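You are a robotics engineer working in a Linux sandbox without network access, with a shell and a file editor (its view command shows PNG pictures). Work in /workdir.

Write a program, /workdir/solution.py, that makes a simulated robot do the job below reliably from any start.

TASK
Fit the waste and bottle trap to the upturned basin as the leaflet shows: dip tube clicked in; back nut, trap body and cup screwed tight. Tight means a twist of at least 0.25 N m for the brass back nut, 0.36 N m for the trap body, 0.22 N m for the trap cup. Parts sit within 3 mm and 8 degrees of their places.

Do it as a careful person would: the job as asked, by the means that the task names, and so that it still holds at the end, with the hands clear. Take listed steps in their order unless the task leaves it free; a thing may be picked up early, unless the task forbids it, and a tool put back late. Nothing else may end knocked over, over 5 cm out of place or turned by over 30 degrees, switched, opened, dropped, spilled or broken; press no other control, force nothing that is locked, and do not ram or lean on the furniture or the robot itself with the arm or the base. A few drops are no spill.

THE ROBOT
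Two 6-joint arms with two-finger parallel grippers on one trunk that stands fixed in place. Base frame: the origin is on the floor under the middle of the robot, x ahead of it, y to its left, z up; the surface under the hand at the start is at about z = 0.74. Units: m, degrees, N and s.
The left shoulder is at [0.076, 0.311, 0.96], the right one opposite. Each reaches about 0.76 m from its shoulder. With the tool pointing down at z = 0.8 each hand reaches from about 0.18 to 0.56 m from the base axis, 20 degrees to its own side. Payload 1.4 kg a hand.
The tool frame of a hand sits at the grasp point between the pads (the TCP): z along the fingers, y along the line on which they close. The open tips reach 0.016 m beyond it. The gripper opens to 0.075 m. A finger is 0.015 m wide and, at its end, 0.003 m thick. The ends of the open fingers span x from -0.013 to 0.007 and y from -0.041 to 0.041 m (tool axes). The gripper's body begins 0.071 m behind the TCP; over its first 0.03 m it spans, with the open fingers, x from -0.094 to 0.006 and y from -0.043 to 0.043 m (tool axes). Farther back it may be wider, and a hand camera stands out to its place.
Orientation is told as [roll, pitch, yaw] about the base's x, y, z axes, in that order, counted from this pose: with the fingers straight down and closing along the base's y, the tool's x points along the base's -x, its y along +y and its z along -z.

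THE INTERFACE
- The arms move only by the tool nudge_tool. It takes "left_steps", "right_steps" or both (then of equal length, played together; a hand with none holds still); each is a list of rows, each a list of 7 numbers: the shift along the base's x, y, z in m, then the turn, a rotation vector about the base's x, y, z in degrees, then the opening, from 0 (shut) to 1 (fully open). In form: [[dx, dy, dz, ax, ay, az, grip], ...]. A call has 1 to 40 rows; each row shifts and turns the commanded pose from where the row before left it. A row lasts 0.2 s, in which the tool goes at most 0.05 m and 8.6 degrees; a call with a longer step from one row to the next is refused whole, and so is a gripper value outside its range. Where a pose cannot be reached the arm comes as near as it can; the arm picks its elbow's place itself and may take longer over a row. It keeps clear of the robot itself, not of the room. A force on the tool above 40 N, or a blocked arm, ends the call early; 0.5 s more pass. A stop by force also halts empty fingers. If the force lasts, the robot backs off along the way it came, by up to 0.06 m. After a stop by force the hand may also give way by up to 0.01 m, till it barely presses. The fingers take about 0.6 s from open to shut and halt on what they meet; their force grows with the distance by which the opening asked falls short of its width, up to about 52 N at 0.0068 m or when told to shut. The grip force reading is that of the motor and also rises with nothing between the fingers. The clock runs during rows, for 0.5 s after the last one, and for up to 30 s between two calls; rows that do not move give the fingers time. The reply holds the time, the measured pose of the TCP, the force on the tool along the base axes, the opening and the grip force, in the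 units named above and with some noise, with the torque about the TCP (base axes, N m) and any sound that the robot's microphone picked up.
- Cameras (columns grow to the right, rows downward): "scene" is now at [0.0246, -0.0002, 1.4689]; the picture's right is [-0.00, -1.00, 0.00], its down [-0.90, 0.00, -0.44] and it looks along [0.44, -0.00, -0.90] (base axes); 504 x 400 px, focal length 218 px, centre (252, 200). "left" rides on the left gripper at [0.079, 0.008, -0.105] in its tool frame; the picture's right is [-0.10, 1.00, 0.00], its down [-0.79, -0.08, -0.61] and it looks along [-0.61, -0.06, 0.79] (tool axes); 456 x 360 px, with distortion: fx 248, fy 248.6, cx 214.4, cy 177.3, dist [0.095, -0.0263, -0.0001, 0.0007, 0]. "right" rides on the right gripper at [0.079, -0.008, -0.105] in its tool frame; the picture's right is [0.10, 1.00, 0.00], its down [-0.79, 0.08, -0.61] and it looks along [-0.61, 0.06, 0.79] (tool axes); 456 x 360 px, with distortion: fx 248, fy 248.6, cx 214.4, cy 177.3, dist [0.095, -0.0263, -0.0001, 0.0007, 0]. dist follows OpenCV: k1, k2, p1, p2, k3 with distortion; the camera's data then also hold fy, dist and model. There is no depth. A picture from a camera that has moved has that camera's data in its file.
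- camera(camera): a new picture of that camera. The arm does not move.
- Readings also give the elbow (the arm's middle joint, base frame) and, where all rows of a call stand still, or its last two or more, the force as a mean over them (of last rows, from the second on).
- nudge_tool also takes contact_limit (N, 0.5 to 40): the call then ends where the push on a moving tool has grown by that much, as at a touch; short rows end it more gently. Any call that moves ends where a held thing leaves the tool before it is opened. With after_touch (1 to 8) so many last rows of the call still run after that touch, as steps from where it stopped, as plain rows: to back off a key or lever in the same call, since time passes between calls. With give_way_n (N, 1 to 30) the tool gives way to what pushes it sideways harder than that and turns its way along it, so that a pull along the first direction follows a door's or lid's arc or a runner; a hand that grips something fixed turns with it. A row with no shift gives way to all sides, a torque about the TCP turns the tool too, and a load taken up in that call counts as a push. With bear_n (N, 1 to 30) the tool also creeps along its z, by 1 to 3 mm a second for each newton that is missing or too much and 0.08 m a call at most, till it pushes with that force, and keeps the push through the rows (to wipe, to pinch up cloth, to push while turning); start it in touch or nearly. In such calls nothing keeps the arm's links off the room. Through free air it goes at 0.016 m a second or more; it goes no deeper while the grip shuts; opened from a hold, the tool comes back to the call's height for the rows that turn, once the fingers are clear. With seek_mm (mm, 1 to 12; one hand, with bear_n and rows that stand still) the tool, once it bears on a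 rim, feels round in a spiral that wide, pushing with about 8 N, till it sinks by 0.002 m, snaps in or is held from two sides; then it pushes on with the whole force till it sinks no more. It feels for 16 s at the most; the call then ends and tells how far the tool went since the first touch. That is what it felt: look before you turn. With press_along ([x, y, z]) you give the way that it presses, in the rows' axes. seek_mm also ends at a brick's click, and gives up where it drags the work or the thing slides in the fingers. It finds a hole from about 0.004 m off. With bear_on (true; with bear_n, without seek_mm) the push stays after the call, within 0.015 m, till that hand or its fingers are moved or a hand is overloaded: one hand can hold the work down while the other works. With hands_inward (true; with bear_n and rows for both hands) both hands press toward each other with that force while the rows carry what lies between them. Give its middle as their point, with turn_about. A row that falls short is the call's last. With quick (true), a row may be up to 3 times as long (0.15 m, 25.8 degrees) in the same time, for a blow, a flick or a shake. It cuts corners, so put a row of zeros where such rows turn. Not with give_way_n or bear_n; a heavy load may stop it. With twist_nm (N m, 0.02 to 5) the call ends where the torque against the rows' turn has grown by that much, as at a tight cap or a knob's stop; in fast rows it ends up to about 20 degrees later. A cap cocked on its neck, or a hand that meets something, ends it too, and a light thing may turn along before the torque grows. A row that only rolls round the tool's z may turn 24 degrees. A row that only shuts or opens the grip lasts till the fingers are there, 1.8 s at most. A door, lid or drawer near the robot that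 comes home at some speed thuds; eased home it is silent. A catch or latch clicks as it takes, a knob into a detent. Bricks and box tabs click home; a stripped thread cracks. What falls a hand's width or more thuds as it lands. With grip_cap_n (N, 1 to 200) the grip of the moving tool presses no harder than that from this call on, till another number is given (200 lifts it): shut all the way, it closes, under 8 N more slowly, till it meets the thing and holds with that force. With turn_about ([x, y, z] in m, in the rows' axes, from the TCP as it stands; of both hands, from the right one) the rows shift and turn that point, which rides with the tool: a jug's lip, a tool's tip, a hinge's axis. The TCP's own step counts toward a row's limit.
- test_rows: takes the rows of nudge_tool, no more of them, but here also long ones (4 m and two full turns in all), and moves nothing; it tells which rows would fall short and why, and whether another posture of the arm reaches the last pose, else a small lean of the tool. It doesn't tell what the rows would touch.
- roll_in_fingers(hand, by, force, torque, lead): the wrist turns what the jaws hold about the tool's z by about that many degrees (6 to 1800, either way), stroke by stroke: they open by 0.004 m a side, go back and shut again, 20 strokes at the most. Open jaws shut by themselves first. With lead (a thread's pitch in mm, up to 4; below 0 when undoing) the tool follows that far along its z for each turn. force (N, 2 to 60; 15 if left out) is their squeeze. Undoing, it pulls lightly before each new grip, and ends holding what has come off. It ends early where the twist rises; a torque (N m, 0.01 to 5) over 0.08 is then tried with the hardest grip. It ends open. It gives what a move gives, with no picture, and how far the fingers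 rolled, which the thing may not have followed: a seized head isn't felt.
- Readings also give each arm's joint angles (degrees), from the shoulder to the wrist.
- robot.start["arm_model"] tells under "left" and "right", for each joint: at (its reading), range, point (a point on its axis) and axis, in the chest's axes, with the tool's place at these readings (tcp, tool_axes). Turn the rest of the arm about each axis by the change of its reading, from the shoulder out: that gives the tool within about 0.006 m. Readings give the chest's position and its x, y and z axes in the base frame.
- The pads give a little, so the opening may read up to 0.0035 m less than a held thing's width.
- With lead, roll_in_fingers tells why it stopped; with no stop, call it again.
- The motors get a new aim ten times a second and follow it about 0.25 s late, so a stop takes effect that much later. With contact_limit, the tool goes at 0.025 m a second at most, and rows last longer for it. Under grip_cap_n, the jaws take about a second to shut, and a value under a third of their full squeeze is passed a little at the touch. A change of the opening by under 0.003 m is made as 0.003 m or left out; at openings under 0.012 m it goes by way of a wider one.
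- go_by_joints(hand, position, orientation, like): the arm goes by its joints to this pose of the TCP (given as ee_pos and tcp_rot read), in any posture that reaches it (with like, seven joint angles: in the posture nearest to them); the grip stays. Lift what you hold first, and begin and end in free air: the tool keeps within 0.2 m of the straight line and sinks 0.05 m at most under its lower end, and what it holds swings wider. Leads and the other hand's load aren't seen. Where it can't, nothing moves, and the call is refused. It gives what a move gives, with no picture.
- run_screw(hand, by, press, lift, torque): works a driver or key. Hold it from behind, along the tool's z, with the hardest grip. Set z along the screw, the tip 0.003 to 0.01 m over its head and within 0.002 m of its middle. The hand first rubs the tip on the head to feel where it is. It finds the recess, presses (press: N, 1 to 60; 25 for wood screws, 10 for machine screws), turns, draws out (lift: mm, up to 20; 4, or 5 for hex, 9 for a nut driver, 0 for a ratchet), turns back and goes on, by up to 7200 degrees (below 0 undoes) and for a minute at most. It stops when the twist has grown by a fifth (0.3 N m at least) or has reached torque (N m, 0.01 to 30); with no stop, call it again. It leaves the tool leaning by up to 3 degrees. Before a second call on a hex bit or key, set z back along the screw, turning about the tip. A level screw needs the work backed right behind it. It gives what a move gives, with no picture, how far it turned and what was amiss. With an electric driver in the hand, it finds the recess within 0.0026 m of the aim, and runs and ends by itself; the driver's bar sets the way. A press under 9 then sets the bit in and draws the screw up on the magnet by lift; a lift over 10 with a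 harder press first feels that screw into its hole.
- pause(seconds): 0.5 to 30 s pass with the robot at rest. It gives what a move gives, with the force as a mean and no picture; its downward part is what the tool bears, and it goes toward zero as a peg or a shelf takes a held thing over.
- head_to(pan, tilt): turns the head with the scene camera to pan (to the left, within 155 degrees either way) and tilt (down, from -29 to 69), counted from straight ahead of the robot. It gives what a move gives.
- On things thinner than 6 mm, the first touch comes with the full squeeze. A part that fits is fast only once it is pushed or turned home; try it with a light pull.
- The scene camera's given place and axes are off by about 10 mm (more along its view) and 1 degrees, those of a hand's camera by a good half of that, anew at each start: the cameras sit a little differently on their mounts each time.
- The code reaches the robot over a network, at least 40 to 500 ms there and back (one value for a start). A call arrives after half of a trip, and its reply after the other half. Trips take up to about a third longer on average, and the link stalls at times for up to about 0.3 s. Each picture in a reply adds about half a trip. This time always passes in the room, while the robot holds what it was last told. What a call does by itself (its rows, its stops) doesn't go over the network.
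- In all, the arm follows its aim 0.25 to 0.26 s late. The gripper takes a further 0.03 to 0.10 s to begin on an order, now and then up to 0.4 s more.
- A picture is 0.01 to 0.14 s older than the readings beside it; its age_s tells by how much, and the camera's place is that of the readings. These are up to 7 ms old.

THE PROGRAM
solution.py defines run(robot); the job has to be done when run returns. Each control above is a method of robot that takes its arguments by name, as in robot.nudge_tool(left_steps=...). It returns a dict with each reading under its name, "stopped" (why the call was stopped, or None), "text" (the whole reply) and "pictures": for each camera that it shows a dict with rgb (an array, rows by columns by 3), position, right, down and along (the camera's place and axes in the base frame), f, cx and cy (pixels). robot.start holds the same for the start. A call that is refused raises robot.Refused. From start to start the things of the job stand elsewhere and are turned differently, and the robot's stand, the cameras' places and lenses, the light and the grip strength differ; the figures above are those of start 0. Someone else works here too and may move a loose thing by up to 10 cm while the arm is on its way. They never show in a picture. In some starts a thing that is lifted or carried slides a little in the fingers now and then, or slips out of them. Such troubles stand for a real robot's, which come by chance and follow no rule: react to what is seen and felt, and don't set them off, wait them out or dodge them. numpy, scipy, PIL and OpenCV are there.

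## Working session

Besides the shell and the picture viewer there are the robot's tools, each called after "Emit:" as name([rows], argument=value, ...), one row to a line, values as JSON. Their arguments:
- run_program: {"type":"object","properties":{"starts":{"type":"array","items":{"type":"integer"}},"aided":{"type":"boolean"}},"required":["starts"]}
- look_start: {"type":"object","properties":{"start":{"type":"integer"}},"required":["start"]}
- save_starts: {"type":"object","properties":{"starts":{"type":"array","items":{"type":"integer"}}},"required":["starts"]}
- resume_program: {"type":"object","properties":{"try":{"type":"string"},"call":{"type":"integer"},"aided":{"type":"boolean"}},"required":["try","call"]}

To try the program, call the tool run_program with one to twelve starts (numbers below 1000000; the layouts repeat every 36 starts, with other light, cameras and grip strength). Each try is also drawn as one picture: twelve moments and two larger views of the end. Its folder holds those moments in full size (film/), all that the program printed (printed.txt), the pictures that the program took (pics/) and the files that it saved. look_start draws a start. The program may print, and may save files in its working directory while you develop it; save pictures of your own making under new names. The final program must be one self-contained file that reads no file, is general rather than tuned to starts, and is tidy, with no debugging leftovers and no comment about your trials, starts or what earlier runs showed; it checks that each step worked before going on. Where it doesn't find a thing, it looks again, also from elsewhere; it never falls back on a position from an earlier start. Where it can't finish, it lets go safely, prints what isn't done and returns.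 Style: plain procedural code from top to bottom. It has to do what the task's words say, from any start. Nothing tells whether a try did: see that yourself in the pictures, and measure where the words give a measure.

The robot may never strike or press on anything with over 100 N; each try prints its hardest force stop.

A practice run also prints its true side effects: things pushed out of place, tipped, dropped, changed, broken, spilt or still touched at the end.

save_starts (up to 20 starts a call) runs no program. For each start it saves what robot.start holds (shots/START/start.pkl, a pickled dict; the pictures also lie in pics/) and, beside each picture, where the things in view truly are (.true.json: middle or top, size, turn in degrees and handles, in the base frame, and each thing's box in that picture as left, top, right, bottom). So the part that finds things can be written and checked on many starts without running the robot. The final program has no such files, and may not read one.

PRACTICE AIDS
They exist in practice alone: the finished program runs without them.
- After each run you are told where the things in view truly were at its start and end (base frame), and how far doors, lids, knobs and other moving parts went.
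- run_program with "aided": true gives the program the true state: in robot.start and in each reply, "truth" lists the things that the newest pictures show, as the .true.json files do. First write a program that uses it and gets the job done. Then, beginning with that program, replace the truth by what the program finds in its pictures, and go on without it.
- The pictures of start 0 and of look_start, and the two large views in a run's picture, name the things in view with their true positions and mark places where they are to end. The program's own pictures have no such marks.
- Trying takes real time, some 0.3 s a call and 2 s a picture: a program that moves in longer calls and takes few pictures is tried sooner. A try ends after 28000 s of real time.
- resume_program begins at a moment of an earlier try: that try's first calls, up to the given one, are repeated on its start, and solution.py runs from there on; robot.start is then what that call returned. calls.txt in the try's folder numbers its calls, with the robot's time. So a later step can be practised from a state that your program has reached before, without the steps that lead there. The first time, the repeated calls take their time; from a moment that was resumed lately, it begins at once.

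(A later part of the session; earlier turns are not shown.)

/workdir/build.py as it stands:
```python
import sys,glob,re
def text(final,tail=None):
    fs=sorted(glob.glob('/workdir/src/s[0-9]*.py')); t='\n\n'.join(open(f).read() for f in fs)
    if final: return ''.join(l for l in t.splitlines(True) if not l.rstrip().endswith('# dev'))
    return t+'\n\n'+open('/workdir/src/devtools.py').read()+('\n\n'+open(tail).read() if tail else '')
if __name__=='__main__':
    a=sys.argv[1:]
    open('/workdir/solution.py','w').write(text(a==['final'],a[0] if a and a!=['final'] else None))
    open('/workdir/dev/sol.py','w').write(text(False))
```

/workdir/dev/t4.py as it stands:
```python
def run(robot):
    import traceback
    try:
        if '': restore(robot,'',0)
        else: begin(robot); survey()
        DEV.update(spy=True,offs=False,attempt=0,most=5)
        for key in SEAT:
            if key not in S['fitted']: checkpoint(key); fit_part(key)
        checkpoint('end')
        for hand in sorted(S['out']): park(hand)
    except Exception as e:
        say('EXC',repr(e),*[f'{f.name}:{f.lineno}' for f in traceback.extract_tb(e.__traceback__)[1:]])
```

View /workdir/dev/z.png

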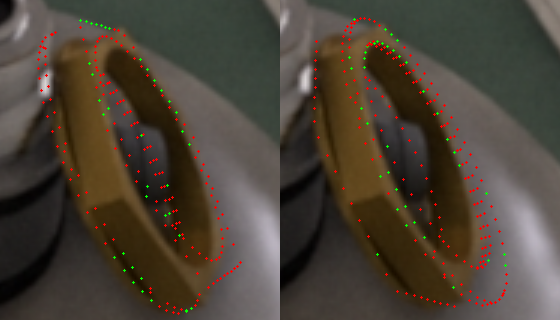

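```bash
cd /workdir; ls; wc -l src/*; cat mk.sh sm.sh ex.sh; ls runs | tail -8
```

```text
build.py
dev
ex.sh
lg.sh
mk.sh
nth.sh
pics
runs
shots
sm.sh
solution.py
src
src_bak10
src_bak11
src_bak12
src_bak8
src_bak9
start0
    66 src/devtools.py
   335 src/s1_arm.py
   445 src/s2_vision.py
   156 src/s3_room.py
   385 src/s4_find.py
   215 src/s5_grasp.py
   255 src/s6_handle.py
   391 src/s7_fit.py
   118 src/s9_run.py
  2366 total
#!/bin/bash
# mk.sh RUN CALL  -> dev build resuming from that checkpoint ; mk.sh -> from the start
cd /workdir
cat > dev/t4.py <<EOT
def run(robot):
    import traceback
    try:
        if '$1': restore(robot,'$1',${2:-0})
        else: begin(robot); survey()
        DEV.update(spy=${SPY:-True},offs=${OFFS:-False},attempt=${3:-0},most=${MOST:-5})
        for key in SEAT:
            if key not in S['fitted']: checkpoint(key); fit_part(key)
        checkpoint('end')
        for hand in sorted(S['out']): park(hand)
    except Exception as e:
        say('EXC',repr(e),*[f'{f.name}:{f.lineno}' for f in traceback.extract_tb(e.__traceback__)[1:]])
EOT
python3 build.py dev/t4.py
#!/bin/bash
# sm.sh N : one summary per last N runs
for R in $(ls -d /workdir/runs/* | tail -${1:-1}); do echo "$(basename $R): $(grep -E '^==|TROUBLE|^EXC|seated.*False' $R/log.txt | grep -v '== retry' | sed -E 's/== (first |second )?([a-z]+) call ([0-9]+) t.*/\2@\3/; s/ TROUBLE (the )?(.*)/<\2>/; s/ seated.*False.*/<unseated>/' | uniq -c | sed -E 's/^ +1 //; s/^ +([0-9]+) /\1x/' | tr '\n' ' ' | cut -c1-${2:-520})"; done
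#!/bin/bash
# ex.sh RUN from-regex lines [exclude] [width] [skip]
R=$(ls -d /workdir/runs/$1* | tail -1); awk "/$2/{f=1} f" $R/log.txt | grep -vE "^== retry|way score|${4:-^zzz}" | sed -E 's/ +/ /g; s/approached as far as the arm can//; s/np.float32//g; s/the fingers//' | cut -c1-${5:-100} | tail -n +${6:-1} | head -${3:-30}
074_start2
075_start6
076_start6
077_start6
078_start12
078_start13
078_start8
078_start9
```

```bash
cd /workdir; cat src/s9_run.py; cat src/devtools.py; cat build.py
```

```text
# ---------------------------------------------------------------- the job

LIES_UNDER = dict(body='red', cup='blue')  # a ring that a miss with the next part may knock off its seat


def begin(robot):
    S.clear()
    S.update({'robot': robot, 'reply': robot.start, 'out': set(SIDE), 'adrift': set(), 'sent': {}, 'lead': {}, 'grip': {}, 'mount': {},
              'told mount': {}, 'errors': {hand: 0 * ERROR_SCALE for hand in SIDE}, 'head shift': np.zeros(3),
              'sightings': [], 'visit': 0, 'touched': 0, 'surveyed': False, 'things': {}, 'held': {}, 'fitted': [],
              'foot': None, 'trail': {key: [] for key in SEAT}, 'mirages': [], 'board': (UP * 0.5, np.eye(3)),
              'clutter': [(np.zeros(GRID.shape[:2]), WASTE_TOP)]})
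    for hand in SIDE:
        view, (p, R) = make_view(robot.start['pictures'][hand]), read_pose(hand)
        S['sent'][hand], S['lead'][hand], S['grip'][hand] = (p, R), np.zeros(6), 1.0
        S['told mount'][hand] = (view['eye'] - p) @ R, view['axes'] @ R
        S['mount'][hand] = find_mount(hand, [view])


def stand_back(key):
    """Get the hands off the work. A part that is not on its thread stays in the fingers."""
    for hand in sorted(S['out']):
        if hand not in S['held']:
            set_grip(hand, max(0.068, width(hand)))
        elif S['foot']:
            let_go(hand, 0)
        X = in_room(load_points(hand), *pose(hand))
        top = np.where(apart(X, on_axis(0)) < 0.06, TOP[key] + HEIGHT[kind(key)] * (hand not in S['held']), TABLE + 0.03)
        lift(hand, max(0.005, (top + 0.02 - X[:, 2]).max()))


def set_on(hand, key):
    if key in THREAD_START:
        start_thread(hand, key)
    elif key == 'red':
        lay_red(hand)
    elif key == 'tube':
        click_tube(hand)
    else:
        slide_on(hand, key)


def try_part(key, attempt):
    """One attempt at a part, from wherever the last one left it. True once it is seen in its place."""
    if attempt:
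        stand_back(key)
    knocked = attempt and key in LIES_UNDER and not S['foot'] and not sits_at(LIES_UNDER[key], SEAT[LIES_UNDER[key]])
    for hand in list(S['held']):
        check_held(hand)
        if knocked or not sits_firmly(hand) or attempt % 4 == 0:
            set_aside(hand)
    if knocked:
        refit(LIES_UNDER[key])
    dropped_on = attempt and not S['held'] and key not in S['things'] and apart(S['trail'][key][-1], on_axis(0)) < 0.03
    if dropped_on and key in THREAD_START and sits_at(key, THREAD_START[key]):
        S['foot'] = THREAD_START[key]
    elif dropped_on and key not in ('tube', *THREAD_START) and sits_at(key, SEAT[key]):
        return True
    if not S['foot']:
        set_on(next(iter(S['held']), None) or take(key), key)
    if key in THREAD_START:
        screw(key)
    if sits_at(key, SEAT[key]):
        return True
    S['things'].pop(key, None)
    S['foot'] = None
    S['trail'][key].append(on_axis(SEAT[key]))
    return False


def refit(key):
    S['trail'][key] = [S['things'].pop(key)[0]]
    S['fitted'].remove(key)
    fit_part(key, 1)


def fit_part(key, first=0):
    S.update(misses=0, failed=[], higher=0.0, mirages=[])
    for attempt in range(first, 12):
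        attempt += DEV.pop('attempt', 0)  # dev
        try:
            if try_part(key, attempt):
                S['fitted'].append(key)
                S['foot'] = None
                return
        except (RuntimeError, ValueError, LookupError, S['robot'].Refused) as trouble:
            say(' TROUBLE', trouble if type(trouble) is RuntimeError else 'BUG ' + where(trouble))  # dev
            checkpoint('retry ' + key)  # dev
            dev_stop() if attempt + 1 >= DEV.get('most', 99) else None  # dev
            if str(trouble).endswith(('was not found', 'could not be fitted')):
                raise
    raise RuntimeError(f'the {key} could not be fitted')


def clear_hands(key):
    """Let go of whatever is still held, and take the arms away."""
    for step in (lambda: stand_back(key), lambda: [set_aside(hand) for hand in list(S['held'])]):
        try:
            step()
        except RuntimeError as trouble:
            print(f'While letting go: {trouble}.')
    for hand in sorted(S['out']):
        park(hand)


def run(robot):
    begin(robot)
    try:
        survey()
        for key in SEAT:
            fit_part(key)
        print('All parts are fitted; the nut, the trap body and the cup are tight.')
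    except (RuntimeError, robot.Refused) as trouble:
        left = [key for key in SEAT if key not in S['fitted']]
        print(f'Stopped: {trouble}. Not fitted: {", ".join(left)}.')
        clear_hands(left[0])
    for hand in sorted(S['out']):
        park(hand)
import pickle,os,time
np.set_printoptions(precision=4,suppress=True,linewidth=170)
DEV=dict(n=0,calls=0,quiet=False,truth=[])
SH={'upturned steel basin':'basin','brass back nut':'nut','grey overflow collar':'collar','trap body':'body','grey dip tube':'tube','trap cup':'cup','white plastic washer':'white','small red washer':'red','blue sealing ring':'blue','thick rubber washer':'rubber','washer board':'board'}
def say(*a):
    if DEV['quiet']=='print': print(*a)
    elif not DEV['quiet']:
        with open('log.txt','a') as f: print(*a,file=f)
def mm(v): return '['+' '.join('%.1f'%x for x in np.ravel(v)*1e3)+']'
STD=('stops so far','t:','left_','right_','chest','head pan','left joints','right joints')
def note(r):
    if DEV.get('dump'):
        with open('replies.pkl','ab') as f: pickle.dump(({h:(S['sent'][h],joints(h),r[h+'_contact_force'],r[h+'_wrist_torque']) for h in SIDE},r['stopped']),f)
    DEV['calls']+=1; x=' | '.join(l for l in r['text'].split('\n') if l and not l.startswith(STD))
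    if x not in('','done','ok'): say('   !! c%d'%DEV['calls'],x.replace('; the commanded pose is now the measured one','').replace('the torque grew by the amount asked','twist')[:200])
def keep_picture(view,reply):
    DEV['n']+=1; DEV['calls']+=1; view['n']=DEV['n']; h=view.get('hand','scene')
    if 'truth' in reply: DEV['truth']=reply['truth']
    pickle.dump(dict(pic=reply['pictures'][h],truth=reply.get('truth'),tag='',hand=h,q=view.get('q'),width=width(h) if h in SIDE else 0,state={k:S.get(k) for k in('mount','errors','things','held','board','axis','fitted')}),open('v%03d.pkl'%DEV['n'],'wb'))
def show_fit(view,name,fit):
    if DEV['quiet']: return
    with open('fits.pkl','ab') as f: pickle.dump((view['n'],name,fit['c'],fit['A'],fit['match'],*fit['dbg']),f)
def tr(name,near=None):
    c=[t for t in DEV['truth'] if SH.get(t['name'])==name]
    if near is not None: c.sort(key=lambda t:np.linalg.norm(np.array(t['centre'])-near))
    return c[0] if c else None
def true_rel(name,z):
    b=tr('basin')
    if b is None: return ''
    t=tr(name,np.r_[b['centre'][:2],z])
    return '' if t is None else '{%s t%d y%d}'%(' '.join('%.0f'%x for x in (np.array(t['centre'])-np.array(b['centre'])*[1,1,0])*1e3),t['tilt'],t['yaw'])
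def checkpoint(tag):
    say('== %s call %d t%.0f'%(tag,DEV['calls'],S['reply']['t'])); pickle.dump(({k:v for k,v in S.items() if k!='robot'},dict(DEV)),open('state_%d.pkl'%DEV['calls'],'wb'))
def restore(robot,run,call):
    import glob
    s,d=pickle.load(open(sorted(glob.glob('/workdir/runs/%s*/state_%d.pkl'%(run,call)))[-1],'rb')); S.update(s,robot=robot); S.setdefault('failed',[]); S.setdefault('mirages',[]); S.setdefault('trail',{k:[S['lost at']] if S.get('lost at') is not None else [] for k in SEAT}); S.setdefault('adrift',set(SIDE)); S.setdefault('sent',{h:forward(h,q) for h,q in S.get('aim',{}).items()}); DEV.update(d,n=0)
def load_view(run,n):
    import glob
    d=pickle.load(open(sorted(glob.glob('/workdir/runs/%s*/v%03d.pkl'%(run,n)))[-1],'rb')); S.update({k:v for k,v in d['state'].items() if v is not None}); DEV['truth']=d['truth'] or []
    v=dict(make_view(d['pic']),n=n,rgb=d['pic']['rgb'])
    return v if d['hand']=='scene' else mask_hand(placed(dict(v,hand=d['hand'],q=d['q'])),d['width'])
def true_off(key):
    name=kind(key)
    if key not in S['things']: return ''
    c,A=S['things'][key]; m=middle_of(name,c,A)+A[:,0]*dict(collar=0.0115,body=0.0145).get(name,0); t=tr(name,m)
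    return '' if t is None else '{off %s y%d/%d}'%(' '.join('%.0f'%x for x in (m-t['centre'])*1e3),t['yaw'],yaw_of(A[:,2 if is_lying(name,A) else 0]))
def spy(hand,tag,name=None):
    if not DEV['truth'] or not DEV.get('spy'): return
    look(hand); name=name or kind(S['held'][hand][0]); z=held_pose(hand)[0][2] if hand in S['held'] else 0.87
    say('    spy',DEV['n'],tag,true_rel(name,z),'foot %.1f'%(z*1e3))
def dump(name,x):
    if not DEV['quiet']:
        with open(name+'.pkl','ab') as f: pickle.dump(x,f)
def undump(run,name):
    import glob
    out=[]
    for fn in sorted(glob.glob('/workdir/runs/%s*/%s.pkl'%(run,name))):
        with open(fn,'rb') as f:
            while True:
                try: out.append(pickle.load(f))
                except EOFError: break
    return out
def where(e):
    import traceback
    return repr(e)+' '+' '.join(f'{f.name}:{f.lineno}' for f in traceback.extract_tb(e.__traceback__)[1:])
def dev_stop(): raise InterruptedError('too many troubles')
import sys,glob,re
def text(final,tail=None):
    fs=sorted(glob.glob('/workdir/src/s[0-9]*.py')); t='\n\n'.join(open(f).read() for f in fs)
    if final: return ''.join(l for l in t.splitlines(True) if not l.rstrip().endswith('# dev'))
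    return t+'\n\n'+open('/workdir/src/devtools.py').read()+('\n\n'+open(tail).read() if tail else '')
if __name__=='__main__':
    a=sys.argv[1:]
    open('/workdir/solution.py','w').write(text(a==['final'],a[0] if a and a!=['final'] else None))
    open('/workdir/dev/sol.py','w').write(text(False))
```

```bash
cd /workdir; for r in 078_start12 078_start13 078_start9; do echo $r; grep -E '^== |TROUBLE' runs/$r/log.txt | cut -c1-90 | tail -12; done; cat src/s6_handle.py
```

```text
078_start12
== red call 369 t1009
== body call 410 t1135
 TROUBLE the body slipped out of the fingers
== retry body call 453 t1279
 TROUBLE the body does not stay where it is seen
== retry body call 524 t1567
 TROUBLE the body does not stay where it is seen
== retry body call 604 t1896
 TROUBLE the body does not stay where it is seen
== retry body call 662 t2144
 TROUBLE the body does not stay where it is seen
== retry body call 731 t2440
078_start13
== first rubber call 31 t81
== collar call 59 t153
== second rubber call 84 t225
 TROUBLE the second rubber did not go over
== retry second rubber call 108 t294
== white call 127 t332
== nut call 149 t387
 TROUBLE the nut slipped out of the fingers
== retry nut call 176 t476
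 TROUBLE the nut was not found
== retry nut call 300 t789
078_start9
== collar call 61 t169
== second rubber call 87 t246
 TROUBLE the second rubber slipped out of the fingers
== retry second rubber call 100 t287
 TROUBLE the second rubber is out of reach
== retry second rubber call 248 t690
 TROUBLE the second rubber is out of reach
== retry second rubber call 250 t694
 TROUBLE the second rubber is out of reach
== retry second rubber call 252 t697
 TROUBLE the second rubber is out of reach
== retry second rubber call 254 t700
# ---------------------------------------------------------------- taking and putting down

def held_shape(hand):
    name = kind(S['held'][hand][0])
    oval = name in SQUEEZED and width(hand) < ACROSS[name] - 0.005
    flat = (width(hand) + (-0.0006 if name == 'red' else 0.0005)) / ACROSS[name] if oval else 1
    return [dict(s, oval=np.array([1, flat, 1])) for s in SHAPE[name]]


def held_pose(hand):
    (p, R), (_, c, A) = pose(hand), S['held'][hand]
    return p + R @ c, R @ A


def is_threaded(hand):
    """Whether a ring is held that is already round the stack."""
    key, c = S['held'][hand][0], held_pose(hand)[0]
    return key in STEP and width(hand) > 0.054 and apart(c, on_axis(0)) < 0.015 and c[2] < on_axis(TOP[key] - 0.004)[2]


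def fit_held(view, hand, deep):
    """Fit the held part in the tool's axes: near where it was, then as it may have slid or tipped between the pads."""
    (key, c, A), p, R = S['held'][hand], view['p'], view['R']
    own, pad = dict(view, eye=(view['eye'] - p) @ R, axes=view['axes'] @ R), np.array([0, 0, 0.01])
    others = [(shape, (c1 - p) @ R, R.T @ A1) for shape, c1, A1 in stack() if apart(c1, p) < 0.05]
    searches = [[((0, -3.5, 3.5), 0.006, deep)], [((-8, 8, -16, 16), 0.006, 0.0015)],
                [((0, -12, 12, -25, 25, -40, 40), 0.018, 0.012), ((0, -3.5, 3.5), 0.005, 0.004)],
                [((-55, 55, -70, 70, -85, 85), 0.018, 0.012), ((0, -3.5, 3.5), 0.005, 0.004)]]
    name, fit = kind(key), dict(match=0, c=c, A=A)
    for steps in searches[:3 + (name in DROOP)]:
        new = dict(c=c, A=A)
        for tips, span, deep in steps:
            poses = [(pad + Y @ (new['c'] - pad), Y @ new['A']) for Y in turn(np.radians(tips)[:, None] * [0, 1, 0])]
            new = locate(own, name, poses, span, ([0.004, 0.0008, 0.004], [1.5, 5, 3], deep), others, held_shape(hand))
        change = angle_between(new['A'][:, 2], A[:, 2]) / 200 + 8 * np.linalg.norm(new['c'] - c)
        between = abs(new['c'][1] - c[1]) < (0.008 if name in DROOP else 0.004)
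        if between and new['match'] > max(fit['match'] + 0.02 + 0.04 * len(steps[1:]), min(0.5, 0.28 + change)):
            fit = new
        if fit['match'] > 0.5:
            break
    return dict(fit, seen=fit['match'] > 0.3 and colour_fits(own, name, fit))


def check_held(hand, view=None, deep=0.0007):
    """See how the part sits in the fingers. Gives by how many degrees it has tipped in them."""
    key, c, A = S['held'][hand]
    view = view or look(hand)
    fit = fit_held(view, hand, deep)
    tipped = angle_between(fit['A'][:, 2], A[:, 2])
    say('  held', view['n'], '%.2f' % fit['match'], mm(fit['c'] - c), 'tip %.1f w %.1f' % (tipped, width(hand) * 1e3), '' if fit['seen'] else 'unseen')  # dev
    if width(hand) < S['across'] - 0.006 and not (fit['seen'] and kind(key) in SQUEEZED):
        S['trail'][key].append(held_pose(hand)[0])
        del S['held'][hand]
        raise RuntimeError(f'the {key} slipped out of the fingers')
    if fit['seen']:
        S['held'][hand] = key, fit['c'], fit['A']
        S['trail'][key][-1:] = [held_pose(hand)[0]]
    return tipped * fit['seen']


def squeeze_for(name):
    """The opening that holds a soft ring: narrower each time it has been left behind."""
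    return SQUEEZED[name] - (0.0004 if name == 'blue' else 0.0012) * np.clip(len(S['failed']) - 1, 0, 3)


def close_on(hand, key, across, least=0.0):
    """Shut the fingers on a part, and note how it is held."""
    name, (p, R) = kind(key), pose(hand)
    opening = max(squeeze_for(name), least) if name in SQUEEZED else 0
    if name == 'blue':  # only a slow grip stops exactly, and the fingers must still pass the tube
        set_grip(hand, opening + 0.009)
        set_grip(hand, opening, 4, 7)
    reached = squeeze(hand, opening, FORCE[name]) if opening else set_grip(hand, 0, FORCE[name], 6)
    if min(abs(reached - across), abs(reached - (opening or across))) > 0.0045:
        say('  bad width', width(hand))  # dev
        set_grip(hand, opening_for(across))
        return False
    c, A = S['things'].pop(key)
    S['trail'][key] = [c, c]
    if name in SQUEEZED:
        A = A @ yawed(yaw_of(A.T @ R[:, 1]) - 90)
    S['held'][hand], S['across'] = (key, (c - p) @ R, R.T @ A), across
    return True


def let_go(hand, rise):
    key = S['held'][hand][0]
    S['things'][key] = held_pose(hand)
    del S['held'][hand]
    set_grip(hand, opening_for(S['across']))
    S['touched'] += 1
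    if rise:
        lift(hand, rise)


def reach_down(key, grasp):
    """How far the open fingers reach below the top of a part that they are about to grasp."""
    fingers = in_room(finger_points(opening_for(grasp['across'])), *tool_at(grasp['hold'], *S['things'][key]))
    return part_points(kind(key), *S['things'][key])[:, 2].max() - fingers[:, 2].min()


def doubt(key):
    """Forget a part's pose. What has twice been taken for it in vain is not believed again."""
    place = S['things'].pop(key)[0]
    S['mirages'].append(place)
    S['trail'][key].append(place)


def reach_over(key):
    """Plan a move and bring the hand over the part, till the part is seen where the plan took it to be."""
    for _ in range(6):
        if key not in S['things']:
            find_again(key)
        grasp, place = plan_move(key)
        if not grasp:
            doubt(key)
            raise RuntimeError(f'the {key} is out of reach')
        hand, (c, A) = grasp['hand'], grasp['part']
        S['things'][key], S['visit'] = (c, A), S['visit'] + 1
        S['grip'][hand] = opening_for(grasp['across']) / OPEN
        p, R = tool_at(grasp['hold'], c, A)
        planned = posture_cost(hand, p, R)
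        hover = p + at_height(unit(at_height(R[:, 0], 0)) * np.array([0.025, 0.012, 0])[:, None], max(0.045, reach_down(key, grasp) + 0.03))
        free = np.minimum(ease(hand, hover, np.tile(R, (3, 1, 1))) / 3, gap_to_plate(hover + R @ S['mount'][hand][0]) / 0.06)
        move_to(hand, hover[free.clip(None, 1).argmax()], R)
        if not sight(look(hand), key, 0.03):
            doubt(key)
        elif (apart(S['things'][key][0], c) < 0.012 and np.linalg.norm(turn_of(S['things'][key][1] @ A.T)) < 0.2
              and posture_cost(hand, *tool_at(grasp['hold'], *S['things'][key])) < planned + 6):
            return grasp, place
    raise RuntimeError(f'the {key} does not stay where it is seen')


def pick(key, grasp, stay):
    """Grasp a part and lift it; with stay, a ring that hangs on the stack is kept there."""
    hand, name, straight = grasp['hand'], kind(key), reach_down(key, grasp)
    p, R = tool_at(grasp['hold'], *S['things'][key])
    bias = stroke(hand, p + UP * max(0.015, straight + 0.005), R, p, np.clip(straight - 0.015, 0, 0.012))
    if not sight(look(hand), key, 0.01):
        lift(hand, 0.04)
        raise RuntimeError(f'the {key} is no longer under the hand')
    p, R = tool_at(grasp['hold'], *S['things'][key])
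    fingers = in_room(finger_points(grasp['across']), p, R)
    touch = min(gap_to_ground(fingers).min(), distance(SHAPE['basin'], *S['things']['basin'], fingers).min()) < 0.0015
    S['failed'].append(R)
    for higher in (0, 0.0025):
        if come_to(hand, p + UP * (0.003 * touch + higher), R, p, straight, 0.6 * bias, 0.0014) > 0.004:
            lift(hand, 0.05)
            raise RuntimeError(f'the hand does not get down to the {key}')
        if touch:
            spiral(hand, 0, 0.0045)
        if close_on(hand, key, grasp['across'], 0 if touch else PAST_RAILS):
            break
    else:
        lift(hand, 0.05)
        raise RuntimeError(f'the fingers missed the {key}')
    _, c, A = S['held'][hand]
    S['held'][hand] = key, c + [0, grasp['hold'][0][1] - c[1], 0], A
    if stay and is_threaded(hand):
        return
    if name == 'red' and not touch:
        go(hand, p + UP * 0.009, R, step=0.005, rest=0)
        squeeze(hand, squeeze_for(name), FORCE[name])
    if 0.025 < apart(p + R @ c, on_axis(0)) < 0.06 and lean_of((R @ A)[:, 2]) > 20:  # it may hang on the collar's spigot
        p = p + 0.02 * unit(at_height(p + R @ c - on_axis(0), 0.02))
        go(hand, p, R, step=0.005, rest=0)
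    over_stack = (TOP[key] + 0.02 - (p + R @ c)[2]) * (apart(p, on_axis(0)) < 0.05)
    go(hand, p + UP * max(0.05, over_stack), R, step=0.007)
    check_held(hand, deep=0.0015)
    S['failed'].pop()


def put_down(hand, c, A):
    key = S['held'][hand][0]
    p, R = tool_at(S['held'][hand][1:], c, A)
    move_to(hand, p + UP * 0.045, R)
    check_held(hand)
    p, R = tool_at(S['held'][hand][1:], c, A)
    come_to(hand, p + UP * 0.004, R, c, 0, 0.6 * stroke(hand, p + UP * 0.016, R, c), 0.0025)
    spiral(hand, 0, 0.0055)
    let_go(hand, 0.05)
    S['things'][key] = laid_flat(kind(key), *S['things'][key])


def set_aside(hand):
    """Put what a hand holds down on a free spot."""
    key, c, A = S['held'][hand]
    if kind(key) in ('tube', 'cup'):
        A = A @ yawed(yaw_of(-A[2]) - 90)
    S['held'][hand], S['things'][key] = (key, c, A), (held_pose(hand)[0], np.eye(3))
    _, grasp, *place = plan_shift(key, [dict(hand=hand, cost=0, across=S['across'], hold=(c, A))])
    del S['things'][key]
    if not grasp:
        raise RuntimeError(f'there is no room to put the {key} down')
    put_down(hand, *place)


def sits_firmly(hand):
    """Whether a part is still deep and straight enough in the fingers to be fitted."""
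    key, c, A = S['held'][hand]
    height, tips = HEIGHT[kind(key)], ((finger_points(width(hand))[:, :3] - c) @ A[:, 2]).min()
    return height - tips > min(0.005, height / 2) and fitting_cost(hand, key, (c, A)) < 100


def take(key):
    """Get a part into a hand that can fit it, standing it up or passing it over on the way. Gives that hand."""
    for _ in range(5):
        grasp, place = reach_over(key)
        pick(key, grasp, not place)
        if not place:
            return grasp['hand']
        put_down(grasp['hand'], *place)
    raise RuntimeError(f'no good grasp of the {key} was found')


def without_known(view):
    covered = np.max([shadow(view, SHAPE[kind(key)], *S['things'][key]) for key in S['things'] if key != 'basin'], 0)
    return dict(view, free=view['free'] * (1 - cv2.dilate(covered, np.ones((5, 5)))))


def look_for(key, place):
    place = at_height(place, level_at(place))
    view = view_of(place, 0.28)
    return view and recognise(without_known(view), {key: ways_to_fall(kind(key), place)}, 0.1)


def look_on_basin(key):
    """Look whether a part hangs on the stack, leans on it or lies beside it."""
    beside = ways_to_fall(kind(key), on_axis(SEAT['first rubber']))
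    for hand in nearer_hands(on_axis(0)):
        for reach, side, slant in ((0.17, 50, 45), (0.17, -45, 45), (0.22, 0, 10)):
            view = look_at(hand, on_axis(TOP[key] - 0.025), reach, side, slant)
            if view and (recognise(view, {key: ways_to_hang(key)}, 0.025, stack())
                         or recognise(without_known(view), {key: beside}, 0.09)):
                return True
    return False


def find_again(key):
    """Look for a part where it was last seen or lost, then where the head sees something, then everywhere."""
    say(' find again', key, *[mm(p) for p in S['trail'][key][::-1][:4]])  # dev
    S['visit'] += 1
    trail, axis = [], on_axis(TABLE)
    for place in reversed(S['trail'][key]):
        if all(apart(place, other) > 0.06 for other in trail):
            trail.append(place)
    on_basin = [apart(place, axis) < 0.12 for place in trail[:4]]
    for place, there in zip(trail, on_basin):
        if look_on_basin(key) if there else look_for(key, follow_board(place) if level_at(place) == RAIL_TOP else place):
            return
    overview()
    beside = list(axis + 0.17 * yawed(np.arange(0, 360, 60))[..., 0]) * any(on_basin)
    everywhere = sorted(GRID[25:150:35, 60:-60:40].reshape(-1, 3), key=lambda p: apart(p, (trail + [axis])[0]))
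    if not any(look_for(key, place) for place in likely_places()[:4] + beside + everywhere) and not look_on_basin(key):
        raise RuntimeError(f'the {key} was not found')
```

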